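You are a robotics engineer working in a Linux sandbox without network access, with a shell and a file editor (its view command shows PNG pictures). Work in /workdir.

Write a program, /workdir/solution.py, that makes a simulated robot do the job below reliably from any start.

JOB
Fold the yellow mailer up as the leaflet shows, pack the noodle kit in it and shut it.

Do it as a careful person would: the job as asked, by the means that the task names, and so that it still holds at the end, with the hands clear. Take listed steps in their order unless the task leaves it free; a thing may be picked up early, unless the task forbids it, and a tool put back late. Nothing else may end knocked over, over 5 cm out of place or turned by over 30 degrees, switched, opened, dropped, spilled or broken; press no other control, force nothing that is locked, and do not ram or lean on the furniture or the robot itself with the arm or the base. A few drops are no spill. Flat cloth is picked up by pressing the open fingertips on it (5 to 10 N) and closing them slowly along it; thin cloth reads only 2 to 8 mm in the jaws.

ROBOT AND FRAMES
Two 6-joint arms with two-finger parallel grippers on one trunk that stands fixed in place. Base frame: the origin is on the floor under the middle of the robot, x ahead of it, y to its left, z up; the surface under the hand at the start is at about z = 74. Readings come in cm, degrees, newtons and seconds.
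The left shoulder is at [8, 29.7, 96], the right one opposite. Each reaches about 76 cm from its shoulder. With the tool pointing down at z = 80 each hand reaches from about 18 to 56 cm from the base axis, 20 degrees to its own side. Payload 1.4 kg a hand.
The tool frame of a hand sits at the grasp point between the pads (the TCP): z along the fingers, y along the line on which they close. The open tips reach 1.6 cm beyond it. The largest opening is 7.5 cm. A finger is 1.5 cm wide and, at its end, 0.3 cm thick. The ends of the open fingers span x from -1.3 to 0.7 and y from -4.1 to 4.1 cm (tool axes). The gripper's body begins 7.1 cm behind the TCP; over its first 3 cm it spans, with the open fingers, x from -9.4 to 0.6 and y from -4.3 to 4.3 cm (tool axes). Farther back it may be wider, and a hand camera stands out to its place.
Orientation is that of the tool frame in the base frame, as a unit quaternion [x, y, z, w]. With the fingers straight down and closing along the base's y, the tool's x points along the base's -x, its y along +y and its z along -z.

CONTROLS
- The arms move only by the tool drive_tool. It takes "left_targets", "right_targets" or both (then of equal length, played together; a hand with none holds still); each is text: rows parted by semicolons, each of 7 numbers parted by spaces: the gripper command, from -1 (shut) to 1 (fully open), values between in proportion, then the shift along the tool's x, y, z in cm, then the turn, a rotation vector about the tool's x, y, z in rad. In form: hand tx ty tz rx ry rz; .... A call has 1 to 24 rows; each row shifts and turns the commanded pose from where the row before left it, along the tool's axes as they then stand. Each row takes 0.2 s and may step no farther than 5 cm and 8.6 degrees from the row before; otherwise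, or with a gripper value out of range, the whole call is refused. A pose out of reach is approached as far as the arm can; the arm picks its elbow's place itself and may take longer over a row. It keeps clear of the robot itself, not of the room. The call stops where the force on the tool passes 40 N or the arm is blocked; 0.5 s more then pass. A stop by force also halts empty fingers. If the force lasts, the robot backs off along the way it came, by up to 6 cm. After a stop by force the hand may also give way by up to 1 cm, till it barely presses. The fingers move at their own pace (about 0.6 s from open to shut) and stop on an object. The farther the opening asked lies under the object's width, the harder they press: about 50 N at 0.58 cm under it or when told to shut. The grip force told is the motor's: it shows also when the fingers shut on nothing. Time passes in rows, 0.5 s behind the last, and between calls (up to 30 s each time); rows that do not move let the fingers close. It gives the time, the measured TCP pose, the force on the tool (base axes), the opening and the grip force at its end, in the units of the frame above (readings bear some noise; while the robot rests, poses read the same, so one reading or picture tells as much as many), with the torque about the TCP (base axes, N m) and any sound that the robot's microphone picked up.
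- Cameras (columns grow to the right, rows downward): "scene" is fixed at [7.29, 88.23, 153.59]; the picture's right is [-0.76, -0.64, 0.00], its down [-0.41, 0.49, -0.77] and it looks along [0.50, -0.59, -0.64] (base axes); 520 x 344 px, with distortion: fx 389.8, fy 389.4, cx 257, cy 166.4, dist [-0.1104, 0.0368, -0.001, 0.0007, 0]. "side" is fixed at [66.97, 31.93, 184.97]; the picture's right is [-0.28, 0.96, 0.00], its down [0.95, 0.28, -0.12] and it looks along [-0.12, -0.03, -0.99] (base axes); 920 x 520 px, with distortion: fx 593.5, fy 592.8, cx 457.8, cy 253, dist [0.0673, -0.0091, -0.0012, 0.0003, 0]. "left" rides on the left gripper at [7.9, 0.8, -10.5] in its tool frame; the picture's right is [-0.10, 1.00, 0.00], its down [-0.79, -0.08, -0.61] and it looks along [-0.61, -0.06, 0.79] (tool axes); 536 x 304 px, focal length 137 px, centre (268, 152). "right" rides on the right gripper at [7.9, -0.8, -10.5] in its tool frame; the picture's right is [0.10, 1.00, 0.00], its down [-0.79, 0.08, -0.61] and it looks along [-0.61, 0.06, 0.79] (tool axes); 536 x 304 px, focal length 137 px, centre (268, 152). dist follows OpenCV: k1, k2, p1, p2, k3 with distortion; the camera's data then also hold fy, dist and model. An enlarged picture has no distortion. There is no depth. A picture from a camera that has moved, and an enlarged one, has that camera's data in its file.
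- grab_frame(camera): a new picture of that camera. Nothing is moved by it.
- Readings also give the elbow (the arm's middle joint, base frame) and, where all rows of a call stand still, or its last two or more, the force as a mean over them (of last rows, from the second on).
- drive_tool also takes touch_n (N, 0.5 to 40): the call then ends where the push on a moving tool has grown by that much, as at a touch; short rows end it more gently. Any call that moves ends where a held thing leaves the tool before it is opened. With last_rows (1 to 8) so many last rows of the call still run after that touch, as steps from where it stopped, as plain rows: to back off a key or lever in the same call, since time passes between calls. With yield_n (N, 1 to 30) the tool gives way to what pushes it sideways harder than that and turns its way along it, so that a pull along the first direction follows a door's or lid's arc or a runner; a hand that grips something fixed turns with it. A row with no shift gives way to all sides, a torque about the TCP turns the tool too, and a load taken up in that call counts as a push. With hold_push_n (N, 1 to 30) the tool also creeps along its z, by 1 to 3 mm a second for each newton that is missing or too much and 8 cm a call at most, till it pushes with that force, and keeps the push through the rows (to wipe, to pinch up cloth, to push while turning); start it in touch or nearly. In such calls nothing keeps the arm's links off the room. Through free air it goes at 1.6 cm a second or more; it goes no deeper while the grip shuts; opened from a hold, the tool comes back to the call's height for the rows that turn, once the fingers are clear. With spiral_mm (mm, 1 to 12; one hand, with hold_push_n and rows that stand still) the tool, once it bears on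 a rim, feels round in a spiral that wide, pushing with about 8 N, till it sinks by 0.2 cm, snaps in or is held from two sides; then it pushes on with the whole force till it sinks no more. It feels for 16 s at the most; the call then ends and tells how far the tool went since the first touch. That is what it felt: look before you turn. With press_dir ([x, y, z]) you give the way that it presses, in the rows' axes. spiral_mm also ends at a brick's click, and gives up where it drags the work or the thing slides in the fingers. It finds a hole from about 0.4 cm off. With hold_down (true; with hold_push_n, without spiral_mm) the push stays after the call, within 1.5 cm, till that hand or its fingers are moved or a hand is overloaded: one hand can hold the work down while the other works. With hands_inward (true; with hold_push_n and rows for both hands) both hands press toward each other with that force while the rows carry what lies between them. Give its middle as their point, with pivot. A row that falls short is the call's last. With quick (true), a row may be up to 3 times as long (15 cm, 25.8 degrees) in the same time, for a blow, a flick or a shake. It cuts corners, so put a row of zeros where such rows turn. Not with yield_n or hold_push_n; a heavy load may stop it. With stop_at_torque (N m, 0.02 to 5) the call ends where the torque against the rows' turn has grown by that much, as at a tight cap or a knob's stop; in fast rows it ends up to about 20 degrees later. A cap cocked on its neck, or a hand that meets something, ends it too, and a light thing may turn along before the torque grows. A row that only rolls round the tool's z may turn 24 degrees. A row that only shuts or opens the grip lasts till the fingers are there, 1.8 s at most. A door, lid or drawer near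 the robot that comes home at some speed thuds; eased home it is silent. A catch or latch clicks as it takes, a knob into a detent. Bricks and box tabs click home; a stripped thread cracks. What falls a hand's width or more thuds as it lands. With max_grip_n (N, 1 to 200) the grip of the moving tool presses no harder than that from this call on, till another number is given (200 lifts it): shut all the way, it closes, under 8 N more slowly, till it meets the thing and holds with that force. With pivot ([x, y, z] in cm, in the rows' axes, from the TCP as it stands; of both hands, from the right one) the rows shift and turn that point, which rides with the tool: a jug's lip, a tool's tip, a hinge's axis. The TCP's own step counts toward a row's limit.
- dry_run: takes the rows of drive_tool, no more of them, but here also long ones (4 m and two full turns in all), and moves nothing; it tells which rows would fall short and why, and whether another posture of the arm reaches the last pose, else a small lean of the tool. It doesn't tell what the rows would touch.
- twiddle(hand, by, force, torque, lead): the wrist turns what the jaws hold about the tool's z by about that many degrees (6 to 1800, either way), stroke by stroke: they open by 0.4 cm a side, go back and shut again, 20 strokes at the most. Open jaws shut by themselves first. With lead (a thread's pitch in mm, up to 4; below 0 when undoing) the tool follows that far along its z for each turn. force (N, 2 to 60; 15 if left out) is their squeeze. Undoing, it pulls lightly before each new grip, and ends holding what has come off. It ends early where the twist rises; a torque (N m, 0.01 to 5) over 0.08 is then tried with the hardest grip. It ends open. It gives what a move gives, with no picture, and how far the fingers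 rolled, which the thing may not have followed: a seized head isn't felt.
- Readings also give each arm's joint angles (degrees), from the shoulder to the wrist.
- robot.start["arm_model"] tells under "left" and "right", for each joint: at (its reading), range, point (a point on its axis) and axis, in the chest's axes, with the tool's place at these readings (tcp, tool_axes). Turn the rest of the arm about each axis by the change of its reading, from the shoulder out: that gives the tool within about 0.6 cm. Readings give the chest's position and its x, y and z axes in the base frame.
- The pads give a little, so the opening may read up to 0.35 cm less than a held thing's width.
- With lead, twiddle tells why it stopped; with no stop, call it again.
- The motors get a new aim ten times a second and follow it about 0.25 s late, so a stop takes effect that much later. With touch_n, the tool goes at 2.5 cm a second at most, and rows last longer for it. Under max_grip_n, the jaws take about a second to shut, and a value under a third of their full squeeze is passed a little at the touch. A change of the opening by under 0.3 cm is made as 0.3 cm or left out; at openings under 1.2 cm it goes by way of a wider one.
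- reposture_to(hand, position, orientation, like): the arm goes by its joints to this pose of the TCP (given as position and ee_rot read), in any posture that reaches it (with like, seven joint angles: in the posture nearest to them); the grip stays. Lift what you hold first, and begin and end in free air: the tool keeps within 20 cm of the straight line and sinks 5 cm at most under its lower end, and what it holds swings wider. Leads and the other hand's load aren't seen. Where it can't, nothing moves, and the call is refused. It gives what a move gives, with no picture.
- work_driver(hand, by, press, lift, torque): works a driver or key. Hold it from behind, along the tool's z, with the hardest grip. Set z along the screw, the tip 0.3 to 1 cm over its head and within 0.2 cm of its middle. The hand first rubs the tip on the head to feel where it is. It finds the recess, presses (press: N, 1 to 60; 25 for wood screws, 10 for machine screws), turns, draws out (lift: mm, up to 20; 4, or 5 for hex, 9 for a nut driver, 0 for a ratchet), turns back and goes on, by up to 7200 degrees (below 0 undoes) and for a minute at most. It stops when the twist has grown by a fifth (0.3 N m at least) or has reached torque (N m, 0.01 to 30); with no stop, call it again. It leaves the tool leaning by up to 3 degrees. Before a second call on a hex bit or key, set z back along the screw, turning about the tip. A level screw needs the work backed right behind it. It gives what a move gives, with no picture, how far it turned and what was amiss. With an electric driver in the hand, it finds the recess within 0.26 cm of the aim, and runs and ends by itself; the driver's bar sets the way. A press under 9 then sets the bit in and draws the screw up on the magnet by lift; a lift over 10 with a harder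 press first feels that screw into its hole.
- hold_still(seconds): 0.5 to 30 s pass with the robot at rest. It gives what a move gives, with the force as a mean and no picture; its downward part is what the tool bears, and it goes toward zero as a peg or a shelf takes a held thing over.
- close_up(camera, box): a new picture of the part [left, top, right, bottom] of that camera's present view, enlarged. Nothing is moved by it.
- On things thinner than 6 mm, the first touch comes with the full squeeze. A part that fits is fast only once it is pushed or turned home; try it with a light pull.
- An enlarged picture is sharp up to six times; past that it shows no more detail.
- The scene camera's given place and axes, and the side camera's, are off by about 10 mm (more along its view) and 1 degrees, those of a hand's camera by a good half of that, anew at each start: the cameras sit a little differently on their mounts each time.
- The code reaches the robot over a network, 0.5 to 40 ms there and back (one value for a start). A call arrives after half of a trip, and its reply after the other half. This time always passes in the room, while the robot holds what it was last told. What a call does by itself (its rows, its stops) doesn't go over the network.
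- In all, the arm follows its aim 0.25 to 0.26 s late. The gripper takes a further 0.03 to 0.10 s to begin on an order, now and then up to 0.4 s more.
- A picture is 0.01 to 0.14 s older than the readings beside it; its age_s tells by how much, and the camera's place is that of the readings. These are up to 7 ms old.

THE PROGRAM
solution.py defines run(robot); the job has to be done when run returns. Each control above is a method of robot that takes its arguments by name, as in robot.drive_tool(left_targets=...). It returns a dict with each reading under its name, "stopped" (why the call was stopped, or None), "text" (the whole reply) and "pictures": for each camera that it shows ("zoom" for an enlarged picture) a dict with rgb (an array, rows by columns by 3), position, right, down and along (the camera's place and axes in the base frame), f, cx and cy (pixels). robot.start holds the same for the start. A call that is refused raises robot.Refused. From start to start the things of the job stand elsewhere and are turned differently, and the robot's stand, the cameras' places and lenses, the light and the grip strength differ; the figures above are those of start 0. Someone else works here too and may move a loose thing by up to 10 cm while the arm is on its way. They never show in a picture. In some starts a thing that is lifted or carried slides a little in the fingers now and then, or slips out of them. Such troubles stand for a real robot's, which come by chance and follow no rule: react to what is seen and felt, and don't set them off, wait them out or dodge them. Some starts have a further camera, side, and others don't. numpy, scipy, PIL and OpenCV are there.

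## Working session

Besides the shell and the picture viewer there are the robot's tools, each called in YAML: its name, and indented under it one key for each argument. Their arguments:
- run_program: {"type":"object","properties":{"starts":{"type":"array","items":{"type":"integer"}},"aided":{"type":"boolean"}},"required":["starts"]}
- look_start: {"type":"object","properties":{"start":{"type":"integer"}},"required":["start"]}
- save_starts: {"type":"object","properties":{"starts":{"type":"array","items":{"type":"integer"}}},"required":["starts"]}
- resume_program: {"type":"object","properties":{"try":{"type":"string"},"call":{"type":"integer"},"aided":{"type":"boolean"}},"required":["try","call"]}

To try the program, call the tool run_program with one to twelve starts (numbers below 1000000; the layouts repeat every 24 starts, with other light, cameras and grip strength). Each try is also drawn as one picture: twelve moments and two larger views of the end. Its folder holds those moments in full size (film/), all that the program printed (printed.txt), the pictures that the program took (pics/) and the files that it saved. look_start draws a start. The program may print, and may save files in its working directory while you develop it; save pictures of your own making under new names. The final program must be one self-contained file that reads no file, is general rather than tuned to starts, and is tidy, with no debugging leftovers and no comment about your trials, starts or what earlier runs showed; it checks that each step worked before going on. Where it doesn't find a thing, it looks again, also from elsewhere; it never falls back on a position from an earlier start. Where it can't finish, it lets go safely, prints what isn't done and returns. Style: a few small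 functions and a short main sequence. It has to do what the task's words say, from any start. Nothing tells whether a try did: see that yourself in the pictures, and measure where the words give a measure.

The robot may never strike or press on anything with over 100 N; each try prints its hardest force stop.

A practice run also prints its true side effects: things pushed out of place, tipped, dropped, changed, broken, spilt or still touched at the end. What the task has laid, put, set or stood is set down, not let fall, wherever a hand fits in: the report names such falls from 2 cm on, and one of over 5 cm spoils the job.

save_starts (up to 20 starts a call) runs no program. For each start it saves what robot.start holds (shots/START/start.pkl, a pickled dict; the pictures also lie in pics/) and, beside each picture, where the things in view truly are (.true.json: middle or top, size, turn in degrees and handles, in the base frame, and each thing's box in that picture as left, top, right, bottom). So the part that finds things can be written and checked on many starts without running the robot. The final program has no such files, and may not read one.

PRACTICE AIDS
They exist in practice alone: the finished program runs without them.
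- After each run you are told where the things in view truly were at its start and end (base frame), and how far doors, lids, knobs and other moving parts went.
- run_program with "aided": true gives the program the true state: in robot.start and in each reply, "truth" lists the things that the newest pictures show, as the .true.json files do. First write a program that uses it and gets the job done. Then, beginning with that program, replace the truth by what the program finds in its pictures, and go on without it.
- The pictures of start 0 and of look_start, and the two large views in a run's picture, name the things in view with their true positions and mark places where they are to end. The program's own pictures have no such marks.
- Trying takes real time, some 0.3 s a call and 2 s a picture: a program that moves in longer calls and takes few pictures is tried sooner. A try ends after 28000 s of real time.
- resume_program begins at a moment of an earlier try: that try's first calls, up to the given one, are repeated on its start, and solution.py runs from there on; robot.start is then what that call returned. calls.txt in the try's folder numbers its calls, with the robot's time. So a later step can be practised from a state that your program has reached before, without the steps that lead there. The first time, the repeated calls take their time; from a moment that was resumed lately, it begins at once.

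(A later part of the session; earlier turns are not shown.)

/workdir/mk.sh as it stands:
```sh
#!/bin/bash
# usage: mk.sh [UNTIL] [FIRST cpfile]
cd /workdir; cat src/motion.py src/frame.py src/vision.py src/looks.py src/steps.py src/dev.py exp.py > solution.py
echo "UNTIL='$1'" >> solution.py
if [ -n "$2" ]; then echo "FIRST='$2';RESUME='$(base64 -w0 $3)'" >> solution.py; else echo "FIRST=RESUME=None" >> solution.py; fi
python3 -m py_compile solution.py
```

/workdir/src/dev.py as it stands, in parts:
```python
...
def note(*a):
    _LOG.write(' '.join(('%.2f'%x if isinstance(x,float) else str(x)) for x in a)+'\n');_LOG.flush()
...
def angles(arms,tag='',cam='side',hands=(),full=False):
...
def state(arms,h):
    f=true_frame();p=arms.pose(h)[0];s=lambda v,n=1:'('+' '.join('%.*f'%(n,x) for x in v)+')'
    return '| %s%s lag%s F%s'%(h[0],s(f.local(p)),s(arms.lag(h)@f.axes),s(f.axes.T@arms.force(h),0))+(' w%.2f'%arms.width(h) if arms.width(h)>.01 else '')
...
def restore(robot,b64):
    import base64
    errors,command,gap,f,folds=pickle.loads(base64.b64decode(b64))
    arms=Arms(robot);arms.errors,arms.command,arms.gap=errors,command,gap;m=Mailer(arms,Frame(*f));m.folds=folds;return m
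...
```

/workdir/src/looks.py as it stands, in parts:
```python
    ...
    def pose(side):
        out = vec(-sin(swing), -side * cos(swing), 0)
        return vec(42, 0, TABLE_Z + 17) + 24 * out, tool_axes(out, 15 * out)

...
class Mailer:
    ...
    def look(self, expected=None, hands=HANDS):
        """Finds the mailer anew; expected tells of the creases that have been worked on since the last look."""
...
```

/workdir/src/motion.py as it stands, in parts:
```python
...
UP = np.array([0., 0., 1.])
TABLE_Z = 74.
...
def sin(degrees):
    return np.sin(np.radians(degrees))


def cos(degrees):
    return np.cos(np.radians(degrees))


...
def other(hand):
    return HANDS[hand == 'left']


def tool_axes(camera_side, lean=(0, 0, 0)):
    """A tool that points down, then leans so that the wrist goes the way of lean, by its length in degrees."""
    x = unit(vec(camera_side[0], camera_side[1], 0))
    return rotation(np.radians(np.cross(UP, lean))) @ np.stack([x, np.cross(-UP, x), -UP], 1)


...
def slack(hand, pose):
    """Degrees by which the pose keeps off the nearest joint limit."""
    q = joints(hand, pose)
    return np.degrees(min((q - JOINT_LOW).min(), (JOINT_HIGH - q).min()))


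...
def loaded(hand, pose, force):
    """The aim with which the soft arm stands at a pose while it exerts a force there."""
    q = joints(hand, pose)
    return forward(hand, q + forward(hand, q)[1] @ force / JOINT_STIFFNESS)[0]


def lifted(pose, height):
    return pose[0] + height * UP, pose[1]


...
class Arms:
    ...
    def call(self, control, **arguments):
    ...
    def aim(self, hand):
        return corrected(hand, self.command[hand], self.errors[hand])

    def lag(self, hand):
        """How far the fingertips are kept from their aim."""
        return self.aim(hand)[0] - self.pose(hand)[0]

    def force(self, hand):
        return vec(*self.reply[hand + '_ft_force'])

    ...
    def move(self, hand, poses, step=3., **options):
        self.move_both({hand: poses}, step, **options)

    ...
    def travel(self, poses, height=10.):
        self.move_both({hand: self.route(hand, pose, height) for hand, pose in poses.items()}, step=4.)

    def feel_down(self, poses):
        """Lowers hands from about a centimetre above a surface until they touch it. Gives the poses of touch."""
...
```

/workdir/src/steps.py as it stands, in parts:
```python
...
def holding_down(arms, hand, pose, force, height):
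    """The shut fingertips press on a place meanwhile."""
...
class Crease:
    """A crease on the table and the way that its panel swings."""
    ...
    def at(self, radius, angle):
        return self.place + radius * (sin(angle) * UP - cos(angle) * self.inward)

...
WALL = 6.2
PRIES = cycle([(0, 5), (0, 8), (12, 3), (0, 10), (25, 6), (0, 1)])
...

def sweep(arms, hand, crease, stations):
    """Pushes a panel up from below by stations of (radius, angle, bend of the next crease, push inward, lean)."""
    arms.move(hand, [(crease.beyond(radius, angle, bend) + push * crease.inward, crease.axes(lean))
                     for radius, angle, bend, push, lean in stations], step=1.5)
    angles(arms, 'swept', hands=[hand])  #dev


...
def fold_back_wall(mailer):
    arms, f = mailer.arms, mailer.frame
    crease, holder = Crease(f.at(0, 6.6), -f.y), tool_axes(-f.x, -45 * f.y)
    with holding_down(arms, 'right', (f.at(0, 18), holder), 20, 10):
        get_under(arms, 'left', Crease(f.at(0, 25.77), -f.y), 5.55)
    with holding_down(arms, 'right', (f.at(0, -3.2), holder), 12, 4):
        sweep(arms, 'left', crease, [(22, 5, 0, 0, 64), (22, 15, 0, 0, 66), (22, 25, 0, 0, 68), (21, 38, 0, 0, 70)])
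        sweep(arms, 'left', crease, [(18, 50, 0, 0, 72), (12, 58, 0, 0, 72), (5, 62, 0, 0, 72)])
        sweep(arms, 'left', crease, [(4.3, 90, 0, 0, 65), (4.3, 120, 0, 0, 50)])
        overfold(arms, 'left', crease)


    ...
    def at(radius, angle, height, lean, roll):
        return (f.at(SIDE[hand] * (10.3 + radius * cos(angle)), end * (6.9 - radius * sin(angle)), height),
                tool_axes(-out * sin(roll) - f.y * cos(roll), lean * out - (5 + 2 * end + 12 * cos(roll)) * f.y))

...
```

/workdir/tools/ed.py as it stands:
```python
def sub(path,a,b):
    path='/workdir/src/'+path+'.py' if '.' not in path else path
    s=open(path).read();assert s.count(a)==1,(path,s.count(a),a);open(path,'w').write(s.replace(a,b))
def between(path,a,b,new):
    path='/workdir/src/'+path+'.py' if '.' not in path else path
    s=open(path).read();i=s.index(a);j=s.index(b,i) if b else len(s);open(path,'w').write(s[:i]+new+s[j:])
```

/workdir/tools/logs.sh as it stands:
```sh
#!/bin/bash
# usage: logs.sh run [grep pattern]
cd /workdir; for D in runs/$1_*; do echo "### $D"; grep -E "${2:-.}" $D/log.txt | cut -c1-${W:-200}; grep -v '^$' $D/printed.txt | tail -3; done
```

resume_program:
  try: "094_start1"
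  call: 153
  aided: true

```text
start 1: the program ran to its end; ended at 635 s after 220 calls; force stops 1, the hardest at 40 N; side effects: kit lid is still touched; picture: runs/106_start1/film.png
truly, at the start (base frame, cm): yellow mailer middle [51.2, 14.7, 74.1], turned 30.0 degrees; noodle kit middle [54.0, -11.8, 75.9], turned -44.0 degrees; yellow mailer inside top [51.0, 15.1, 74.2], turned 30.0 degrees; yellow mailer left lid wing middle [31.0, 25.6, 74.1], turned to 0.0 degrees (shut 90.0, open 0.0); yellow mailer left back ear middle [35.0, 16.4, 74.1], turned to 0.0 degrees (shut 90.0, open 0.0); yellow mailer lid middle [41.6, 31.4, 74.1], turned to 0.0 degrees (shut 90.0, open 0.0); yellow mailer back wall middle [46.4, 23.1, 74.1], turned to -0.0 degrees (shut 90.0, open 0.0); yellow mailer tuck flap middle [37.0, 39.5, 74.1], turned to 0.0 degrees (shut 90.0, open 0.0); yellow mailer left outer wall middle [39.4, 7.9, 74.1], turned to -0.0 degrees (shut 90.0, open 0.0); yellow mailer left wall top middle [36.5, 6.2, 74.1], turned to 0.0 degrees (shut 90.0, open 0.0); yellow mailer left inner wall middle [33.7, 4.6, 74.1], turned to -0.0 degrees (shut 90.0, open 0.0); yellow mailer right lid wing middle [52.0, 37.7, 74.1], turned to 0.0 degrees (shut 90.0, open 0.0); yellow mailer right back ear middle [58.0, 29.7, 74.1], turned to 0.0 degrees (shut 90.0, open 0.0); yellow mailer left front ear middle [44.5, -0.2, 74.1], turned to -0.0 degrees (shut 90.0, open 0.0); yellow mailer front wall middle [56.1, 6.4, 74.1], turned to 0.0 degrees (shut 90.0, open 0.0); yellow mailer right outer wall middle [63.1, 21.6, 74.1], turned to 0.0 degrees (shut 90.0, open 0.0)
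truly, at the end (base frame, cm): yellow mailer middle [41.5, 0.7, 74.1], turned 5.0 degrees; noodle kit middle [62.5, -24.8, 75.9], turned 4.0 degrees; yellow mailer inside top [41.5, 1.1, 74.2], turned 5.0 degrees; yellow mailer lid middle [39.7, 19.9, 74.1], turned to 0.0 degrees (shut 90.0, open 0.0); yellow mailer tuck flap middle [38.9, 29.2, 74.1], turned to 0.1 degrees (shut 90.0, open 0.0); yellow mailer back wall middle [40.6, 10.4, 74.1], turned to -0.1 degrees (shut 90.0, open 0.0); yellow mailer left lid wing middle [27.7, 19.0, 74.1], turned to 0.0 degrees (shut 90.0, open 0.0); yellow mailer right lid wing middle [51.8, 21.3, 74.1], turned to 0.1 degrees (shut 90.0, open 0.0); yellow mailer left back ear middle [27.4, 9.0, 74.1], turned to 0.0 degrees (shut 90.0, open 0.0); yellow mailer right back ear middle [53.9, 11.5, 74.1], turned to 0.1 degrees (shut 90.0, open 0.0); yellow mailer left outer wall middle [27.9, -0.6, 74.1], turned to -0.4 degrees (shut 90.0, open 0.0); yellow mailer right outer wall middle [55.2, 2.0, 74.1], turned to 0.1 degrees (shut 90.0, open 0.0); yellow mailer left wall top middle [24.6, -0.9, 74.1], turned to -0.0 degrees (shut 90.0, open 0.0); yellow mailer right wall top middle [58.5, 2.3, 74.1], turned to -0.1 degrees (shut 90.0, open 0.0); yellow mailer left inner wall middle [21.3, -1.2, 74.0], turned to -0.0 degrees (shut 90.0, open 0.0); yellow mailer front wall middle [42.4, -8.9, 74.1], turned to 0.9 degrees (shut 90.0, open 0.0)
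truly, parts that move: yellow mailer left lid wing turns from 90 (shut) to 0 (open) degrees: 0 at the start, 0 to 0.1 on the way, 0 at the end; yellow mailer left back ear turns from 90 (shut) to 0 (open) degrees: 0 at the start, 0 to 0.1 on the way, 0 at the end; yellow mailer lid turns from 90 (shut) to 0 (open) degrees: 0 at the start, 0 to 0.1 on the way, 0 at the end; yellow mailer back wall turns from 90 (shut) to 0 (open) degrees: -0 at the start, -0.1 to -0 on the way, -0.1 at the end; yellow mailer tuck flap turns from 90 (shut) to 0 (open) degrees: 0 at the start, 0 to 9.3 on the way, 0.1 at the end; yellow mailer left outer wall turns from 90 (shut) to 0 (open) degrees: -0 at the start, -0.4 to -0 on the way, -0.4 at the end; yellow mailer left wall top turns from 90 (shut) to 0 (open) degrees: 0 at the start, 0 to 0 on the way, -0 at the end; yellow mailer left inner wall turns from 90 (shut) to 0 (open) degrees: -0 at the start, -0 to -0 on the way, -0 at the end
```

```bash
cd /workdir && W=190 tools/logs.sh 106 'RES|TROU|stopped'
```

```text
### runs/106_start1
RES right push 3.10 more0:..## more7:###o more14:#... 0.1
RES right push 2 more0:.#.# more7:.#.. more14:.... 0.1
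RES right tw90 more0:##o more7:#oo tw30 more0:## more7:#o
#155 RES end: M(41.6 0.7 6 0) 
  !#220 stopped in row 17 (left hand): the force on the tool passed its limit at 40 N (the readings are from after the stop); the commanded pose is now the measured one
TROUBLE a hand met something: stopped in row 17 (left hand): the force on the tool passed its limit at 40 N (the readings are from after the stop); the commanded pose is now the measured one
```

```bash
cd /workdir && cat > exp.py <<'E'
def trial(arms,hand,crease,width,table,key,lean,eff,F=8,twist=0,tilt=1):
    along,inward=crease.along,crease.inward
    P=lambda z,p,l:(crease.at(width,0)+p*inward+(z+table)*UP,tool_axes(along*cos(twist)+inward*sin(twist),tilt*along-l*inward))
    if slack(hand,P(0,0,lean))<0: return '-'
    arms.move(hand,[P(2,-1.8,lean),P(.5,-1.8,lean)],step=2)
    arms.move(hand,[P(-.4,-1.8,lean),P(-.4,.6,lean)]+[loaded(hand,P(z,.6,eff),F*inward) for z in np.arange(-.4,1.05,.2)],step=.7)
    arms.call('grab_frame',camera='scene');a=TRUTH[key]['now']
    arms.move(hand,[P(1,-1.8,eff)],step=1.5)
    return '%d'%min(9,max(0,a))
def main(robot):
    m=restore(robot,RESUME);arms=m.arms
    for hand in ('right','left'):
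        f=m.look()
        if hand=='left': crease,width,hold,key=Crease(f.at(0,25.77),-f.y),5.55,(f.at(0,19),tool_axes(-f.x,-45*f.y)),'tuck'
        else: crease,width,hold,key=Crease(f.at(3.5,-6.6),f.y),6.2,(f.at(3.5,0),tool_axes(-f.x,40*f.y)),'front'
        with holding_down(arms,other(hand),hold,13,10):
            o=crease.at(width+1.8,0),tool_axes(crease.along);arms.gap[hand]=0
            arms.travel({hand:lifted(o,2)},4);table=arms.feel_down({hand:lifted(o,1)})[hand][0][2]-TABLE_Z
            T=lambda **k:trial(arms,hand,crease,width,table,key,**k)
            for tw,ti,leans in ((0,1,(0,6)),(30,10,(0,6)),(70,1,(-3,2))):
                note('RES',hand,'tw',tw,*['F%d l%d:'%(F,l)+''.join(T(lean=l,eff=e,F=F,twist=tw,tilt=ti) for e in(-4,4,12,20)) for F,l in zip((8,8,4.5),leans+leans[1:])],'%.1f'%TRUTH[key]['now'],state(arms,other(hand)))
            angles(arms,'RES end')
E
./mk.sh x x runs/092_start5/cp144.pkl
```

```text
(no output)
```

resume_program:
  try: "092_start5"
  call: 144
  aided: true

```text
start 5: the program ran to its end; ended at 626 s after 240 calls; force stops 1, the hardest at 40 N; side effects: kit lid is still touched; picture: runs/107_start5/film.png
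truly, at the start (base frame, cm): yellow mailer middle [47.0, 17.9, 74.1], turned -79.0 degrees; noodle kit middle [55.2, -10.6, 76.0], turned 151.0 degrees; yellow mailer inside top [47.4, 18.0, 74.2], turned -79.0 degrees; yellow mailer left front ear middle [35.0, 29.1, 74.1], turned to -0.0 degrees (shut 90.0, open 0.0); yellow mailer front wall middle [37.5, 16.0, 74.1], turned to 0.0 degrees (shut 90.0, open 0.0); yellow mailer left outer wall middle [44.3, 31.4, 74.1], turned to 0.0 degrees (shut 90.0, open 0.0); yellow mailer left wall top middle [43.6, 34.6, 74.1], turned to 0.0 degrees (shut 90.0, open 0.0); yellow mailer left inner wall middle [43.0, 37.9, 74.1], turned to 0.0 degrees (shut 90.0, open 0.0); yellow mailer right front ear middle [40.3, 3.0, 74.1], turned to -0.0 degrees (shut 90.0, open 0.0); yellow mailer left back ear middle [53.7, 32.9, 74.1], turned to 0.0 degrees (shut 90.0, open 0.0); yellow mailer back wall middle [56.5, 19.9, 74.1], turned to -0.0 degrees (shut 90.0, open 0.0); yellow mailer right outer wall middle [49.7, 4.5, 74.1], turned to 0.0 degrees (shut 90.0, open 0.0); yellow mailer right wall top middle [50.4, 1.3, 74.1], turned to -0.0 degrees (shut 90.0, open 0.0); yellow mailer right back ear middle [59.0, 6.8, 74.1], turned to 0.0 degrees (shut 90.0, open 0.0); yellow mailer right inner wall middle [51.0, -2.0, 74.1], turned to -0.0 degrees (shut 90.0, open 0.0); yellow mailer left lid wing middle [63.7, 33.7, 74.1], turned to 0.0 degrees (shut 90.0, open 0.0)
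truly, at the end (base frame, cm): yellow mailer middle [41.0, 0.9, 74.1], turned -3.0 degrees; noodle kit middle [62.4, -25.1, 75.9], turned -175.0 degrees; yellow mailer inside top [41.1, 1.3, 74.2], turned -3.0 degrees; yellow mailer lid middle [42.1, 20.2, 74.1], turned to 0.0 degrees (shut 90.0, open 0.0); yellow mailer tuck flap middle [42.5, 29.5, 74.1], turned to 0.4 degrees (shut 90.0, open 0.0); yellow mailer back wall middle [41.6, 10.6, 74.1], turned to -0.0 degrees (shut 90.0, open 0.0); yellow mailer left lid wing middle [30.0, 21.1, 74.1], turned to 0.3 degrees (shut 90.0, open 0.0); yellow mailer right lid wing middle [54.2, 19.8, 74.1], turned to 0.3 degrees (shut 90.0, open 0.0); yellow mailer left back ear middle [28.3, 11.2, 74.1], turned to 0.2 degrees (shut 90.0, open 0.0); yellow mailer right back ear middle [54.8, 9.8, 74.1], turned to 0.4 degrees (shut 90.0, open 0.0); yellow mailer left outer wall middle [27.4, 1.7, 74.1], turned to 0.0 degrees (shut 90.0, open 0.0); yellow mailer right outer wall middle [54.7, 0.2, 74.1], turned to 0.0 degrees (shut 90.0, open 0.0); yellow mailer left wall top middle [24.0, 1.8, 74.1], turned to -0.1 degrees (shut 90.0, open 0.0); yellow mailer right wall top middle [58.1, 0.0, 74.1], turned to 0.0 degrees (shut 90.0, open 0.0); yellow mailer left inner wall middle [20.8, 2.0, 74.1], turned to -0.1 degrees (shut 90.0, open 0.0); yellow mailer right inner wall middle [61.3, -0.1, 74.1], turned to -0.1 degrees (shut 90.0, open 0.0)
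truly, parts that move: yellow mailer left front ear turns from 90 (shut) to 0 (open) degrees: -0 at the start, -0 to 0.5 on the way, 0.5 at the end; yellow mailer front wall turns from 90 (shut) to 0 (open) degrees: 0 at the start, 0 to 8.3 on the way, 0 at the end; yellow mailer left outer wall turns from 90 (shut) to 0 (open) degrees: 0 at the start, 0 to 0.2 on the way, 0 at the end; yellow mailer left wall top turns from 90 (shut) to 0 (open) degrees: 0 at the start, -0.1 to 0 on the way, -0.1 at the end; yellow mailer left inner wall turns from 90 (shut) to 0 (open) degrees: 0 at the start, -0.1 to 0 on the way, -0.1 at the end; yellow mailer right front ear turns from 90 (shut) to 0 (open) degrees: -0 at the start, -0 to 0.5 on the way, 0.4 at the end; yellow mailer left back ear turns from 90 (shut) to 0 (open) degrees: 0 at the start, 0 to 0.2 on the way, 0.2 at the end; yellow mailer back wall turns from 90 (shut) to 0 (open) degrees: -0 at the start, -0.1 to 0.1 on the way, -0 at the end
```

```bash
cd /workdir && W=190 tools/logs.sh 107 'RES|TROU|stopped'
```

```text
### runs/107_start5
RES right tw 0 F8 l0:7600 F8 l6:7760 F4 l6:6000 0.0 | l(3.6 0.3 0.3) lag(-0.5 1.5 -2.0) F(1 3 13)
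RES right tw 30 F8 l0:6500 F8 l6:8500 F4 l6:7000 0.0 | l(3.6 0.2 0.3) lag(-0.5 1.3 -2.0) F(2 4 13)
RES right tw 70 F8 l-3:7600 F8 l2:7810 F4 l2:7600 0.0 | l(3.6 0.1 0.2) lag(-0.5 1.3 -2.0) F(1 4 14)
#162 RES end: M(41.0 1.1 -3 0) 
RES left tw 0 F8 l0:0800 F8 l6:0700 F4 l6:0000 0.0 | r(-0.4 19.2 0.4) lag(-0.3 -2.2 -3.2) F(1 -2 11)
  !#240 stopped in row 13 (left hand): the force on the tool passed its limit at 40 N (the readings are from after the stop); the commanded pose is now the measured one
TROUBLE a hand met something: stopped in row 13 (left hand): the force on the tool passed its limit at 40 N (the readings are from after the stop); the commanded pose is now the measured one
```

```bash
cd /workdir && cat > t.py <<'E'
exec(open('tools/ed.py').read())
between('steps',"PRIES = ","def sweep",'''PRIES = cycle([(0, 2), (0, 4), (65, 1), (0, -1), (25, 2)])


def pry(arms, hand, crease, width):
    """Takes a flat panel up to about 60 degrees: the fingertips push against its edge and carry it up, each time
    with another twist and lean. Tells whether they kept the edge all the way."""
    twist, lean = next(PRIES)
    axes = tool_axes(crease.along * cos(twist) + crease.inward * sin(twist), 2 * crease.along - lean * crease.inward)
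    arms.gap[hand] = 0
    arms.travel({hand: (crease.at(width + 1.8, 0) + 2 * UP, axes)}, 4)
    table = arms.feel_down({hand: (crease.at(width + 1.8, 0) + UP, axes)})[hand][0][2] - TABLE_Z
    edge = lambda angle, inside: (crease.at(width, angle) + inside * crease.inward + table * UP, axes)
    arms.move(hand, [edge(-4, -1.8), edge(-4, .6)] + [loaded(hand, edge(angle, .6), 8 * cos(angle) * crease.inward)
                                                      for angle in (*range(-4, 11, 2), *range(13, 59, 5))], step=.7)
    angles(arms, 'pried %d %d table %.2f' % (twist, lean, table), hands=[hand])  #dev
    kept = arms.lag(hand) @ crease.inward > .9
    arms.move(hand, [edge(58, -1.5), edge(75, -7)], step=2)
    return kept


def get_under(arms, hand, crease, width=WALL):
    """Puts the fingertips under a flat panel, which stays a little raised once it has been pried up."""
    for _ in range(4):
        if pry(arms, hand, crease, width):
            break
    arms.move(hand, [(crease.at(radius, 0) + 1.2 * UP, crease.axes(63)) for radius in (width + 3, width - 1.5)], step=2)
    angles(arms, 'under', hands=[hand])  #dev


''')
sub('steps',"(f.at(0, 18), holder), 20, 10","(f.at(0, 18), holder), 14, 10")
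E
python3 t.py; cp exp_chain.py exp.py; ./mk.sh shut back runs/092_start5/cp144.pkl
```

```text
(no output)
```

resume_program:
  try: "092_start5"
  call: 144
  aided: true

```text
start 5: the program ran to its end; ended at 469 s after 131 calls; force stops 1, the hardest at 40 N; side effects: kit is still touched; picture: runs/108_start5/film.png
truly, at the start (base frame, cm): yellow mailer middle [47.0, 17.9, 74.1], turned -79.0 degrees; noodle kit middle [55.2, -10.6, 76.0], turned 151.0 degrees; yellow mailer inside top [47.4, 18.0, 74.2], turned -79.0 degrees; yellow mailer left front ear middle [35.0, 29.1, 74.1], turned to -0.0 degrees (shut 90.0, open 0.0); yellow mailer front wall middle [37.5, 16.0, 74.1], turned to 0.0 degrees (shut 90.0, open 0.0); yellow mailer left outer wall middle [44.3, 31.4, 74.1], turned to 0.0 degrees (shut 90.0, open 0.0); yellow mailer left wall top middle [43.6, 34.6, 74.1], turned to 0.0 degrees (shut 90.0, open 0.0); yellow mailer left inner wall middle [43.0, 37.9, 74.1], turned to 0.0 degrees (shut 90.0, open 0.0); yellow mailer right front ear middle [40.3, 3.0, 74.1], turned to -0.0 degrees (shut 90.0, open 0.0); yellow mailer left back ear middle [53.7, 32.9, 74.1], turned to 0.0 degrees (shut 90.0, open 0.0); yellow mailer back wall middle [56.5, 19.9, 74.1], turned to -0.0 degrees (shut 90.0, open 0.0); yellow mailer right outer wall middle [49.7, 4.5, 74.1], turned to 0.0 degrees (shut 90.0, open 0.0); yellow mailer right wall top middle [50.4, 1.3, 74.1], turned to -0.0 degrees (shut 90.0, open 0.0); yellow mailer right back ear middle [59.0, 6.8, 74.1], turned to 0.0 degrees (shut 90.0, open 0.0); yellow mailer right inner wall middle [51.0, -2.0, 74.1], turned to -0.0 degrees (shut 90.0, open 0.0); yellow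 mailer left lid wing middle [63.7, 33.7, 74.1], turned to 0.0 degrees (shut 90.0, open 0.0)
truly, at the end (base frame, cm): yellow mailer middle [41.9, 1.2, 74.1], turned -2.0 degrees; noodle kit middle [62.4, -25.1, 75.9], turned -175.0 degrees; yellow mailer inside top [41.9, 1.6, 74.2], turned -2.0 degrees; yellow mailer back wall middle [42.2, 10.9, 74.1], turned to 0.0 degrees (shut 90.0, open 0.0); yellow mailer front wall middle [41.5, -8.0, 75.8], turned to 32.9 degrees (shut 90.0, open 0.0); yellow mailer right outer wall middle [55.5, 0.6, 74.1], turned to 0.0 degrees (shut 90.0, open 0.0); yellow mailer right back ear middle [55.5, 10.2, 74.1], turned to 0.3 degrees (shut 90.0, open 0.0); yellow mailer left outer wall middle [28.2, 1.7, 74.1], turned to 0.0 degrees (shut 90.0, open 0.0); yellow mailer right wall top middle [58.9, 0.5, 74.1], turned to 0.1 degrees (shut 90.0, open 0.0); yellow mailer right front ear middle [54.8, -8.4, 75.7], turned to 0.2 degrees (shut 90.0, open 0.0); yellow mailer left back ear middle [28.9, 11.2, 74.1], turned to 0.3 degrees (shut 90.0, open 0.0); yellow mailer lid middle [42.6, 20.4, 74.1], turned to -0.0 degrees (shut 90.0, open 0.0); yellow mailer left front ear middle [28.2, -7.4, 75.7], turned to 0.2 degrees (shut 90.0, open 0.0); yellow mailer left wall top middle [24.8, 1.8, 74.1], turned to -0.1 degrees (shut 90.0, open 0.0); yellow mailer right inner wall middle [62.2, 0.4, 74.1], turned to -0.0 degrees (shut 90.0, open 0.0); yellow mailer right lid wing middle [54.7, 20.2, 74.1], turned to 0.4 degrees (shut 90.0, open 0.0)
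truly, parts that move: yellow mailer left front ear turns from 90 (shut) to 0 (open) degrees: -0 at the start, -0 to 0.3 on the way, 0.2 at the end; yellow mailer front wall turns from 90 (shut) to 0 (open) degrees: 0 at the start, 0 to 71.1 on the way, 32.9 at the end; yellow mailer left outer wall turns from 90 (shut) to 0 (open) degrees: 0 at the start, 0 to 0.1 on the way, 0 at the end; yellow mailer left wall top turns from 90 (shut) to 0 (open) degrees: 0 at the start, -0.1 to 0 on the way, -0.1 at the end; yellow mailer left inner wall turns from 90 (shut) to 0 (open) degrees: 0 at the start, 0 to 0 on the way, -0 at the end; yellow mailer right front ear turns from 90 (shut) to 0 (open) degrees: -0 at the start, -0 to 0.3 on the way, 0.2 at the end; yellow mailer left back ear turns from 90 (shut) to 0 (open) degrees: 0 at the start, 0 to 0.3 on the way, 0.3 at the end; yellow mailer back wall turns from 90 (shut) to 0 (open) degrees: -0 at the start, -0 to 0.1 on the way, 0 at the end
```

```bash
cd /workdir && W=190 tools/logs.sh 108
```

```text
### runs/108_start5
touch right 0.70
#16 pried 0 2 table 0.10: M(41.3 1.0 -2 0)  | l(0.2 27.0 4.7) lag(-0.3 0.0 0.1) F(2 1 -1)
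#26 pried 0 4 table 0.14:  | l(0.0 27.0 4.6) lag(-0.1 0.0 0.3) F(1 0 -1)
#36 pried 65 1 table 0.06:  | l(0.2 27.2 4.7) lag(-0.2 0.0 0.3) F(1 0 -0)
#46 pried 0 -1 table 0.07:  | l(0.1 27.2 4.5) lag(-0.1 -0.1 0.2) F(1 -0 -2)
#49 under:  | l(0.2 29.8 0.9) lag(-0.1 0.1 0.3) F(1 1 -1)
touch right 0.28
#61 swept:  | l(0.1 22.8 12.6) lag(-0.1 0.0 0.3) F(1 1 -2)
#63 swept:  | l(0.1 8.8 4.4) lag(-0.2 -0.1 0.0) F(-1 1 1)
#65 swept:  | l(0.1 4.0 3.5) lag(-0.2 0.1 0.2) F(-1 1 -0)
#72 over 148 tip 149:  | l(0.1 2.7 2.1) lag(-0.2 0.0 0.2) F(1 -0 0)
#79 LOOK 0.87 (41.0 1.2 358) err(-0.2 0.1 -0.3)
== back @79 t=393
touch left 0.71
#95 pried 25 2 table -0.07:  | r(3.3 -7.9 5.7) lag(0.0 -0.2 -0.3) F(-2 -1 -0)
#106 pried 0 2 table -0.04: fr=11  | r(3.1 -7.9 5.5) lag(0.0 -0.1 -0.1) F(-1 -0 0)
#117 pried 0 4 table -0.08: fr=71  | r(2.8 -8.8 5.4) lag(0.3 0.8 0.0) F(-2 -3 -1)
  !#126  right hand out of reach, approached as far as the arm can: row 17 (row 17: the arm would meet the other arm; short by 0.3 cm and 0.0 degrees)
#129 pried 65 1 table -0.13: M(41.6 1.2 -2 0) fr=38  | r(2.6 -12.5 0.5) lag(0.5 4.3 5.0) F(-1 -4 2)
  !#131 stopped in row 12 (right hand): the force on the tool passed its limit at 40 N (the readings are from after the stop); the commanded pose is now the measured one
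TROUBLE a hand met something: stopped in row 12 (right hand): the force on the tool passed its limit at 40 N (the readings are from after the stop); the commanded pose is now the measured on
```

```bash
cd /workdir && cat > exp.py <<'E'
def trial(arms,hand,crease,width,table,key,lean,top,F=8,twist=0,tilt=2,da=2,depth=-4):
    axes=tool_axes(crease.along*cos(twist)+crease.inward*sin(twist),tilt*crease.along-lean*crease.inward)
    edge=lambda angle,inside:(crease.at(width,angle)+inside*crease.inward+table*UP,axes)
    arms.move(hand,[edge(20,-2.2),edge(5,-1.8)],step=2)
    arms.move(hand,[edge(depth,-1.8),edge(depth,.6)]+[loaded(hand,edge(a,.6),F*crease.inward) for a in np.r_[np.arange(depth,top,da),top]],step=.7)
    arms.call('grab_frame',camera='scene');a=TRUTH[key]['now'];z=arms.pose(hand)[0][2]-TABLE_Z-table
    arms.move(hand,[edge(top,-1.8)],step=1.5)
    return '%.0f/%.0f'%(a,np.degrees(z/width))
def main(robot):
    m=restore(robot,RESUME);arms=m.arms
    for hand in ('left','right'):
        f=m.look()
        if hand=='left': crease,width,hold,key=Crease(f.at(0,25.77),-f.y),5.55,(f.at(0,18),tool_axes(-f.x,-45*f.y)),'tuck'
        else: crease,width,hold,key=Crease(f.at(3.5,-6.6),f.y),6.2,(f.at(3.5,0),tool_axes(-f.x,40*f.y)),'front'
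        with holding_down(arms,other(hand),hold,13,10):
            o=crease.at(width+1.8,0),tool_axes(crease.along);arms.gap[hand]=0
            arms.travel({hand:lifted(o,2)},4);table=arms.feel_down({hand:lifted(o,1)})[hand][0][2]-TABLE_Z
            T=lambda **k:trial(arms,hand,crease,width,table,key,**k)
            for top in (7,12):
                for F in (8,13):
                    note('RES',hand,'top',top,'F',F,*[T(lean=l,F=F,top=top) for l in(-2,1,4,7)],'fast',*[T(lean=l,F=F,top=top,da=6) for l in(1,4)],'tw65',*[T(lean=l,F=F,top=top,twist=65) for l in(0,4)])
                    angles(arms,'RES',full=True)
E
./mk.sh x x runs/092_start5/cp144.pkl
```

```text
(no output)
```

resume_program:
  try: "092_start5"
  call: 144
  aided: true

```text
start 5: the program ran to its end; ended at 379 s after 80 calls; force stops 1, the hardest at 40 N; side effects: kit lid is still touched; picture: runs/109_start5/film.png
truly, at the start (base frame, cm): yellow mailer middle [47.0, 17.9, 74.1], turned -79.0 degrees; noodle kit middle [55.2, -10.6, 76.0], turned 151.0 degrees; yellow mailer inside top [47.4, 18.0, 74.2], turned -79.0 degrees; yellow mailer left front ear middle [35.0, 29.1, 74.1], turned to -0.0 degrees (shut 90.0, open 0.0); yellow mailer front wall middle [37.5, 16.0, 74.1], turned to 0.0 degrees (shut 90.0, open 0.0); yellow mailer left outer wall middle [44.3, 31.4, 74.1], turned to 0.0 degrees (shut 90.0, open 0.0); yellow mailer left wall top middle [43.6, 34.6, 74.1], turned to 0.0 degrees (shut 90.0, open 0.0); yellow mailer left inner wall middle [43.0, 37.9, 74.1], turned to 0.0 degrees (shut 90.0, open 0.0); yellow mailer right front ear middle [40.3, 3.0, 74.1], turned to -0.0 degrees (shut 90.0, open 0.0); yellow mailer left back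 ear middle [53.7, 32.9, 74.1], turned to 0.0 degrees (shut 90.0, open 0.0); yellow mailer back wall middle [56.5, 19.9, 74.1], turned to -0.0 degrees (shut 90.0, open 0.0); yellow mailer right outer wall middle [49.7, 4.5, 74.1], turned to 0.0 degrees (shut 90.0, open 0.0); yellow mailer right wall top middle [50.4, 1.3, 74.1], turned to -0.0 degrees (shut 90.0, open 0.0); yellow mailer right back ear middle [59.0, 6.8, 74.1], turned to 0.0 degrees (shut 90.0, open 0.0); yellow mailer right inner wall middle [51.0, -2.0, 74.1], turned to -0.0 degrees (shut 90.0, open 0.0); yellow mailer left lid wing middle [63.7, 33.7, 74.1], turned to 0.0 degrees (shut 90.0, open 0.0)
truly, at the end (base frame, cm): yellow mailer middle [41.3, 0.4, 74.1], turned -3.0 degrees; noodle kit middle [62.4, -25.1, 75.9], turned -175.0 degrees; yellow mailer inside top [41.4, 0.8, 74.2], turned -3.0 degrees; yellow mailer lid middle [42.5, 19.7, 74.1], turned to 0.0 degrees (shut 90.0, open 0.0); yellow mailer tuck flap middle [43.0, 28.9, 74.1], turned to 1.0 degrees (shut 90.0, open 0.0); yellow mailer back wall middle [41.9, 10.1, 74.1], turned to -0.0 degrees (shut 90.0, open 0.0); yellow mailer left lid wing middle [30.4, 20.6, 74.1], turned to 0.2 degrees (shut 90.0, open 0.0); yellow mailer right lid wing middle [54.6, 19.2, 74.1], turned to 0.4 degrees (shut 90.0, open 0.0); yellow mailer left back ear middle [28.6, 10.7, 74.1], turned to 0.2 degrees (shut 90.0, open 0.0); yellow mailer right back ear middle [55.2, 9.2, 74.1], turned to 0.3 degrees (shut 90.0, open 0.0); yellow mailer left outer wall middle [27.7, 1.2, 74.1], turned to -0.1 degrees (shut 90.0, open 0.0); yellow mailer right outer wall middle [55.0, -0.4, 74.1], turned to -0.0 degrees (shut 90.0, open 0.0); yellow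 mailer left wall top middle [24.3, 1.4, 74.1], turned to -0.0 degrees (shut 90.0, open 0.0); yellow mailer right wall top middle [58.3, -0.6, 74.1], turned to 0.1 degrees (shut 90.0, open 0.0); yellow mailer left inner wall middle [21.1, 1.6, 74.1], turned to -0.0 degrees (shut 90.0, open 0.0); yellow mailer front wall middle [40.8, -9.2, 74.1], turned to -0.0 degrees (shut 90.0, open 0.0)
truly, parts that move: yellow mailer left front ear turns from 90 (shut) to 0 (open) degrees: -0 at the start, -0 to 0.3 on the way, 0.3 at the end; yellow mailer front wall turns from 90 (shut) to 0 (open) degrees: 0 at the start, 0 to 0 on the way, -0 at the end; yellow mailer left outer wall turns from 90 (shut) to 0 (open) degrees: 0 at the start, -0.1 to 0 on the way, -0.1 at the end; yellow mailer left wall top turns from 90 (shut) to 0 (open) degrees: 0 at the start, 0 to 0 on the way, -0 at the end; yellow mailer left inner wall turns from 90 (shut) to 0 (open) degrees: 0 at the start, 0 to 0 on the way, -0 at the end; yellow mailer right front ear turns from 90 (shut) to 0 (open) degrees: -0 at the start, -0 to 0.3 on the way, 0.3 at the end; yellow mailer left back ear turns from 90 (shut) to 0 (open) degrees: 0 at the start, 0 to 0.2 on the way, 0.2 at the end; yellow mailer back wall turns from 90 (shut) to 0 (open) degrees: -0 at the start, -0 to -0 on the way, -0 at the end
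```

```bash
cd /workdir && W=190 tools/logs.sh 109 'RES|TROU|stopped'
```

```text
### runs/109_start5
RES left top 7 F 8 0/4 2/4 3/3 2/2 fast 4/4 3/4 tw65 1/1 1/1
#50 RES: M(41.3 1.0 -2 0) 
  !#80 stopped in row 13 (left hand): the force on the tool passed its limit at 40 N (the readings are from after the stop); the commanded pose is now the measured one
TROUBLE a hand met something: stopped in row 13 (left hand): the force on the tool passed its limit at 40 N (the readings are from after the stop); the commanded pose is now the measured one
```

```bash
cd /workdir && cat > exp.py <<'E'
def trial(arms,hand,crease,width,table,key,lean,top,F=13,twist=0,tilt=2,eff=None):
    ax=lambda l:tool_axes(crease.along*cos(twist)+crease.inward*sin(twist),tilt*crease.along-l*crease.inward)
    edge=lambda angle,inside,l=lean:(crease.at(width,angle)+inside*crease.inward+table*UP,ax(l))
    arms.move(hand,[edge(20,-2.2),edge(5,-1.8)],step=2)
    arms.move(hand,[edge(-3,-1.8),edge(-3,.6)]+[loaded(hand,edge(a,.6,lean if eff is None else eff),min(F,8+a)*crease.inward) for a in (-2,0,3,6,9,top)],step=.7)
    arms.call('grab_frame',camera='scene');a=TRUTH[key]['now'];z=arms.pose(hand)[0][2]-TABLE_Z-table;Fh=arms.force(hand)@crease.inward;Fo=np.linalg.norm(arms.force(other(hand)))
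    arms.move(hand,[edge(top,-1.8)],step=1.5)
    return '%.0f/%.0f(%d,%d)'%(a,np.degrees(z/width),Fh,Fo)
def main(robot):
    m=restore(robot,RESUME);arms=m.arms
    for hand in ('left','right'):
        f=m.look()
        if hand=='left': crease,width,hold,key=Crease(f.at(0,25.77),-f.y),5.55,(f.at(0,18),tool_axes(-f.x,-45*f.y)),'tuck'
        else: crease,width,hold,key=Crease(f.at(3.5,-6.6),f.y),6.2,(f.at(3.5,0),tool_axes(-f.x,40*f.y)),'front'
        with holding_down(arms,other(hand),hold,13,10):
            o=crease.at(width+1.8,0),tool_axes(crease.along);arms.gap[hand]=0
            arms.travel({hand:lifted(o,2)},4);table=arms.feel_down({hand:lifted(o,1)})[hand][0][2]-TABLE_Z
            T=lambda **k:trial(arms,hand,crease,width,table,key,**k)
            for top in (13,):
                for F in (13,16):
                    note('RES',hand,'top',top,'F',F,*[T(lean=l,F=F,top=top) for l in(-5,-2,1,4,7)],'tw65',*[T(lean=l,F=F,top=top,twist=65) for l in(-2,3)])
                    angles(arms,'RES',full=True)
            note('RES high',*[T(lean=1,F=14,top=top) for top in (18,25)]);angles(arms,'RES',full=True)
E
./mk.sh x x runs/092_start5/cp144.pkl
```

```text
(no output)
```

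resume_program:
  try: "092_start5"
  call: 144
  aided: true

```text
start 5: the program ran to its end; ended at 322 s after 41 calls; force stops 1, the hardest at 40 N; side effects: kit lid is still touched; picture: runs/110_start5/film.png
truly, at the start (base frame, cm): yellow mailer middle [47.0, 17.9, 74.1], turned -79.0 degrees; noodle kit middle [55.2, -10.6, 76.0], turned 151.0 degrees; yellow mailer inside top [47.4, 18.0, 74.2], turned -79.0 degrees; yellow mailer left front ear middle [35.0, 29.1, 74.1], turned to -0.0 degrees (shut 90.0, open 0.0); yellow mailer front wall middle [37.5, 16.0, 74.1], turned to 0.0 degrees (shut 90.0, open 0.0); yellow mailer left outer wall middle [44.3, 31.4, 74.1], turned to 0.0 degrees (shut 90.0, open 0.0); yellow mailer left wall top middle [43.6, 34.6, 74.1], turned to 0.0 degrees (shut 90.0, open 0.0); yellow mailer left inner wall middle [43.0, 37.9, 74.1], turned to 0.0 degrees (shut 90.0, open 0.0); yellow mailer right front ear middle [40.3, 3.0, 74.1], turned to -0.0 degrees (shut 90.0, open 0.0); yellow mailer left back ear middle [53.7, 32.9, 74.1], turned to 0.0 degrees (shut 90.0, open 0.0); yellow mailer back wall middle [56.5, 19.9, 74.1], turned to -0.0 degrees (shut 90.0, open 0.0); yellow mailer right outer wall middle [49.7, 4.5, 74.1], turned to 0.0 degrees (shut 90.0, open 0.0); yellow mailer right wall top middle [50.4, 1.3, 74.1], turned to -0.0 degrees (shut 90.0, open 0.0); yellow mailer right back ear middle [59.0, 6.8, 74.1], turned to 0.0 degrees (shut 90.0, open 0.0); yellow mailer right inner wall middle [51.0, -2.0, 74.1], turned to -0.0 degrees (shut 90.0, open 0.0); yellow mailer left lid wing middle [63.7, 33.7, 74.1], turned to 0.0 degrees (shut 90.0, open 0.0)
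truly, at the end (base frame, cm): yellow mailer middle [41.1, 0.2, 74.1], turned -4.0 degrees; noodle kit middle [62.4, -25.1, 75.9], turned -175.0 degrees; yellow mailer inside top [41.1, 0.6, 74.2], turned -4.0 degrees; yellow mailer lid middle [42.3, 19.5, 74.1], turned to -0.0 degrees (shut 90.0, open 0.0); yellow mailer tuck flap middle [42.9, 28.7, 74.1], turned to 0.0 degrees (shut 90.0, open 0.0); yellow mailer back wall middle [41.7, 9.9, 74.1], turned to -0.0 degrees (shut 90.0, open 0.0); yellow mailer left lid wing middle [30.3, 20.5, 74.1], turned to 0.2 degrees (shut 90.0, open 0.0); yellow mailer right lid wing middle [54.4, 18.9, 74.1], turned to 0.4 degrees (shut 90.0, open 0.0); yellow mailer left back ear middle [28.4, 10.6, 74.1], turned to 0.2 degrees (shut 90.0, open 0.0); yellow mailer right back ear middle [55.0, 8.9, 74.1], turned to 0.3 degrees (shut 90.0, open 0.0); yellow mailer left outer wall middle [27.4, 1.1, 74.1], turned to -0.1 degrees (shut 90.0, open 0.0); yellow mailer right outer wall middle [54.7, -0.7, 74.1], turned to 0.0 degrees (shut 90.0, open 0.0); yellow mailer left wall top middle [24.1, 1.3, 74.1], turned to -0.0 degrees (shut 90.0, open 0.0); yellow mailer right wall top middle [58.1, -0.9, 74.1], turned to 0.1 degrees (shut 90.0, open 0.0); yellow mailer left inner wall middle [20.8, 1.5, 74.1], turned to -0.0 degrees (shut 90.0, open 0.0); yellow mailer front wall middle [40.5, -9.4, 74.1], turned to 0.0 degrees (shut 90.0, open 0.0)
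truly, parts that move: yellow mailer left front ear turns from 90 (shut) to 0 (open) degrees: -0 at the start, -0 to 0.3 on the way, 0.3 at the end; yellow mailer front wall turns from 90 (shut) to 0 (open) degrees: 0 at the start, 0 to 0 on the way, 0 at the end; yellow mailer left outer wall turns from 90 (shut) to 0 (open) degrees: 0 at the start, -0.1 to 0 on the way, -0.1 at the end; yellow mailer left wall top turns from 90 (shut) to 0 (open) degrees: 0 at the start, 0 to 0 on the way, -0 at the end; yellow mailer left inner wall turns from 90 (shut) to 0 (open) degrees: 0 at the start, 0 to 0 on the way, -0 at the end; yellow mailer right front ear turns from 90 (shut) to 0 (open) degrees: -0 at the start, -0 to 0.3 on the way, 0.3 at the end; yellow mailer left back ear turns from 90 (shut) to 0 (open) degrees: 0 at the start, 0 to 0.2 on the way, 0.2 at the end; yellow mailer back wall turns from 90 (shut) to 0 (open) degrees: -0 at the start, -0 to -0 on the way, -0 at the end
```

```bash
cd /workdir && W=190 tools/logs.sh 110 'RES|TROU|stopped'
```

```text
### runs/110_start5
  !#41 stopped in row 11 (left hand): the force on the tool passed its limit at 40 N (the readings are from after the stop); the commanded pose is now the measured one
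TROUBLE a hand met something: stopped in row 11 (left hand): the force on the tool passed its limit at 40 N (the readings are from after the stop); the commanded pose is now the measured one
```

```bash
cd /workdir && cat > exp.py <<'E'
def trial(arms,hand,crease,width,table,key,lean,top,push=3.2,twist=0,tilt=1,depth=-5):
    ax=lambda l:tool_axes(crease.along*cos(twist)+crease.inward*sin(twist),tilt*crease.along-l*crease.inward)
    edge=lambda angle,inside,l=lean:(crease.at(width,angle)+inside*crease.inward+table*UP,ax(l))
    S=lambda:'z%.1f l%.1f F%d,%d a%.1f'%(arms.pose(hand)[0][2]-TABLE_Z-table,arms.lag(hand)@crease.inward,arms.force(hand)@crease.inward,arms.force(hand)[2],arms.call('grab_frame',camera='scene') and TRUTH[key]['now'])
    arms.move(hand,[edge(20,-2.2),edge(5,-1.8)],step=2)
    arms.move(hand,[edge(depth,-1.8),edge(depth,push)],step=.7);r=[S()]
    for a in (2,7,top):
        arms.move(hand,[edge(a,push)],step=.2);r.append(S())
    arms.move(hand,[edge(top,-1.8)],step=1.5)
    note('RES',hand,lean,twist,push,' | '.join(r))
def main(robot):
    m=restore(robot,RESUME);arms=m.arms
    for hand in ('left',):
        f=m.look()
        crease,width,hold,key=Crease(f.at(0,25.77),-f.y),5.55,(f.at(0,18),tool_axes(-f.x,-45*f.y)),'tuck'
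        with holding_down(arms,other(hand),hold,13,10):
            held=arms.aim(other(hand))
            o=crease.at(width+1.8,0),tool_axes(crease.along);arms.gap[hand]=0
            arms.travel({hand:lifted(o,2)},4);table=arms.feel_down({hand:lifted(o,1)})[hand][0][2]-TABLE_Z
            for k in [dict(lean=l,push=p) for p in(3.2,4.6) for l in(0,4,8,12)]+[dict(lean=l,twist=t,tilt=ti) for t,ti in((65,1),(30,12),(-30,-8)) for l in(0,6)]:
                try: trial(arms,hand,crease,width,table,key,top=12,**k)
                except Trouble:
                    note('RES stop',k,arms.force(hand),state(arms,hand));arms.move(hand,[lifted(arms.pose(hand),2)]);arms.move(other(hand),[held])
            angles(arms,'RES',full=True)
E
./mk.sh x x runs/092_start5/cp144.pkl
```

```text
(no output)
```

resume_program:
  try: "092_start5"
  call: 144
  aided: true

```text
start 5: the program ran to its end; ended at 411 s after 158 calls; force stops 0; side effects: none; picture: runs/111_start5/film.png
truly, at the start (base frame, cm): yellow mailer middle [47.0, 17.9, 74.1], turned -79.0 degrees; noodle kit middle [55.2, -10.6, 76.0], turned 151.0 degrees; yellow mailer inside top [47.4, 18.0, 74.2], turned -79.0 degrees; yellow mailer left front ear middle [35.0, 29.1, 74.1], turned to -0.0 degrees (shut 90.0, open 0.0); yellow mailer front wall middle [37.5, 16.0, 74.1], turned to 0.0 degrees (shut 90.0, open 0.0); yellow mailer left outer wall middle [44.3, 31.4, 74.1], turned to 0.0 degrees (shut 90.0, open 0.0); yellow mailer left wall top middle [43.6, 34.6, 74.1], turned to 0.0 degrees (shut 90.0, open 0.0); yellow mailer left inner wall middle [43.0, 37.9, 74.1], turned to 0.0 degrees (shut 90.0, open 0.0); yellow mailer right front ear middle [40.3, 3.0, 74.1],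 turned to -0.0 degrees (shut 90.0, open 0.0); yellow mailer left back ear middle [53.7, 32.9, 74.1], turned to 0.0 degrees (shut 90.0, open 0.0); yellow mailer back wall middle [56.5, 19.9, 74.1], turned to -0.0 degrees (shut 90.0, open 0.0); yellow mailer right outer wall middle [49.7, 4.5, 74.1], turned to 0.0 degrees (shut 90.0, open 0.0); yellow mailer right wall top middle [50.4, 1.3, 74.1], turned to -0.0 degrees (shut 90.0, open 0.0); yellow mailer right back ear middle [59.0, 6.8, 74.1], turned to 0.0 degrees (shut 90.0, open 0.0); yellow mailer right inner wall middle [51.0, -2.0, 74.1], turned to -0.0 degrees (shut 90.0, open 0.0); yellow mailer left lid wing middle [63.7, 33.7, 74.1], turned to 0.0 degrees (shut 90.0, open 0.0)
truly, at the end (base frame, cm): yellow mailer middle [40.9, 0.8, 74.1], turned -3.0 degrees; noodle kit middle [62.4, -25.1, 75.9], turned -175.0 degrees; yellow mailer inside top [41.0, 1.2, 74.2], turned -3.0 degrees; yellow mailer tuck flap middle [42.5, 29.3, 74.1], turned to 1.0 degrees (shut 90.0, open 0.0); yellow mailer lid middle [42.0, 20.1, 74.1], turned to 0.1 degrees (shut 90.0, open 0.0); yellow mailer back wall middle [41.5, 10.5, 74.1], turned to -0.1 degrees (shut 90.0, open 0.0); yellow mailer left lid wing middle [29.9, 21.0, 74.1], turned to 0.4 degrees (shut 90.0, open 0.0); yellow mailer right lid wing middle [54.1, 19.6, 74.1], turned to 0.5 degrees (shut 90.0, open 0.0); yellow mailer left back ear middle [28.2, 11.1, 74.1], turned to 0.3 degrees (shut 90.0, open 0.0); yellow mailer right back ear middle [54.8, 9.6, 74.1], turned to 0.3 degrees (shut 90.0, open 0.0); yellow mailer left outer wall middle [27.3, 1.5, 74.1], turned to -0.1 degrees (shut 90.0, open 0.0); yellow mailer right outer wall middle [54.6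, 0.0, 74.1], turned to 0.0 degrees (shut 90.0, open 0.0); yellow mailer left wall top middle [23.9, 1.7, 74.1], turned to -0.0 degrees (shut 90.0, open 0.0); yellow mailer right wall top middle [57.9, -0.1, 74.1], turned to 0.1 degrees (shut 90.0, open 0.0); yellow mailer left inner wall middle [20.7, 1.9, 74.1], turned to -0.0 degrees (shut 90.0, open 0.0); yellow mailer front wall middle [40.4, -8.9, 74.1], turned to -0.0 degrees (shut 90.0, open 0.0)
truly, parts that move: yellow mailer left front ear turns from 90 (shut) to 0 (open) degrees: -0 at the start, -0 to 0.3 on the way, 0.3 at the end; yellow mailer front wall turns from 90 (shut) to 0 (open) degrees: 0 at the start, 0 to 0 on the way, -0 at the end; yellow mailer left outer wall turns from 90 (shut) to 0 (open) degrees: 0 at the start, -0.2 to 0 on the way, -0.1 at the end; yellow mailer left wall top turns from 90 (shut) to 0 (open) degrees: 0 at the start, 0 to 0 on the way, -0 at the end; yellow mailer left inner wall turns from 90 (shut) to 0 (open) degrees: 0 at the start, 0 to 0 on the way, -0 at the end; yellow mailer right front ear turns from 90 (shut) to 0 (open) degrees: -0 at the start, -0 to 0.3 on the way, 0.3 at the end; yellow mailer left back ear turns from 90 (shut) to 0 (open) degrees: 0 at the start, 0 to 0.3 on the way, 0.3 at the end; yellow mailer back wall turns from 90 (shut) to 0 (open) degrees: -0 at the start, -0.1 to -0 on the way, -0.1 at the end
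```

```bash
cd /workdir && W=190 tools/logs.sh 111 'RES|TROU|stopped'
```

```text
### runs/111_start5
RES left 0 0 3.20 z-0.0 l3.4 F-11,5 a-0.0 | z0.3 l1.5 F-2,2 a0.0 | z0.5 l0.2 F0,0 a0.0 | z1.0 l0.2 F0,-1 a0.0
RES left 4 0 3.20 z-0.1 l3.4 F-10,7 a0.0 | z0.1 l3.3 F-9,-1 a0.2 | z0.5 l3.3 F-9,0 a4.6 | z0.9 l3.3 F-10,0 a8.7
RES left 8 0 3.20 z-0.1 l3.8 F-12,12 a0.0 | z0.1 l3.3 F-11,1 a0.0 | z0.4 l3.3 F-9,0 a2.8 | z0.8 l3.3 F-10,0 a6.8
RES left 12 0 3.20 z-0.1 l4.2 F-13,13 a0.1 | z0.0 l3.3 F-9,6 a0.1 | z0.3 l3.2 F-9,0 a2.0 | z0.7 l3.3 F-9,0 a6.2
RES left 0 0 4.60 z-0.0 l4.2 F-15,1 a0.1 | z0.4 l4.2 F-12,0 a3.4 | z0.9 l4.2 F-12,0 a8.4 | z1.3 l4.2 F-12,0 a13.0
RES left 4 0 4.60 z-0.1 l4.2 F-14,5 a0.0 | z0.2 l4.2 F-14,-1 a1.5 | z0.6 l4.2 F-12,0 a5.5 | z1.1 l4.2 F-12,0 a11.0
RES left 8 0 4.60 z-0.1 l4.2 F-14,8 a-0.0 | z0.1 l4.2 F-14,0 a0.0 | z0.5 l4.2 F-14,0 a4.1 | z1.0 l4.2 F-14,0 a9.0
RES left 12 0 4.60 z-0.1 l4.7 F-15,15 a0.0 | z0.0 l4.2 F-13,4 a0.1 | z0.2 l4.2 F-12,0 a0.7 | z0.7 l4.2 F-12,0 a6.4
RES left 0 65 3.20 z-0.0 l4.2 F-15,15 a0.0 | z0.1 l3.4 F-11,4 a-0.0 | z0.3 l3.4 F-10,0 a1.8 | z0.7 l3.4 F-11,0 a5.7
RES left 6 65 3.20 z-0.1 l4.3 F-16,21 a0.0 | z0.0 l3.4 F-11,7 a0.0 | z0.1 l3.4 F-11,0 a0.0 | z0.4 l3.4 F-11,0 a3.2
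RES left 0 30 3.20 z0.0 l4.0 F-11,11 a0.4 | z0.2 l3.2 F-10,-1 a0.5 | z0.6 l3.2 F-8,0 a4.4 | z1.1 l3.2 F-9,-1 a9.5
RES left 6 30 3.20 z-0.1 l4.4 F-14,22 a0.0 | z0.1 l3.1 F-8,4 a0.0 | z0.3 l3.1 F-9,0 a1.7 | z0.8 l3.1 F-10,0 a6.0
RES left 0 -30 3.20 z0.2 l3.4 F-12,1 a0.7 | z0.6 l3.3 F-11,0 a3.4 | z1.1 l3.3 F-11,0 a8.7 | z1.7 l3.3 F-10,0 a14.6
RES left 6 -30 3.20 z0.1 l3.4 F-11,2 a0.8 | z0.3 l3.3 F-11,0 a1.4 | z0.8 l3.3 F-9,-1 a6.5 | z1.2 l3.3 F-10,0 a10.9
#157 RES: M(40.9 0.8 -3 0) 
```

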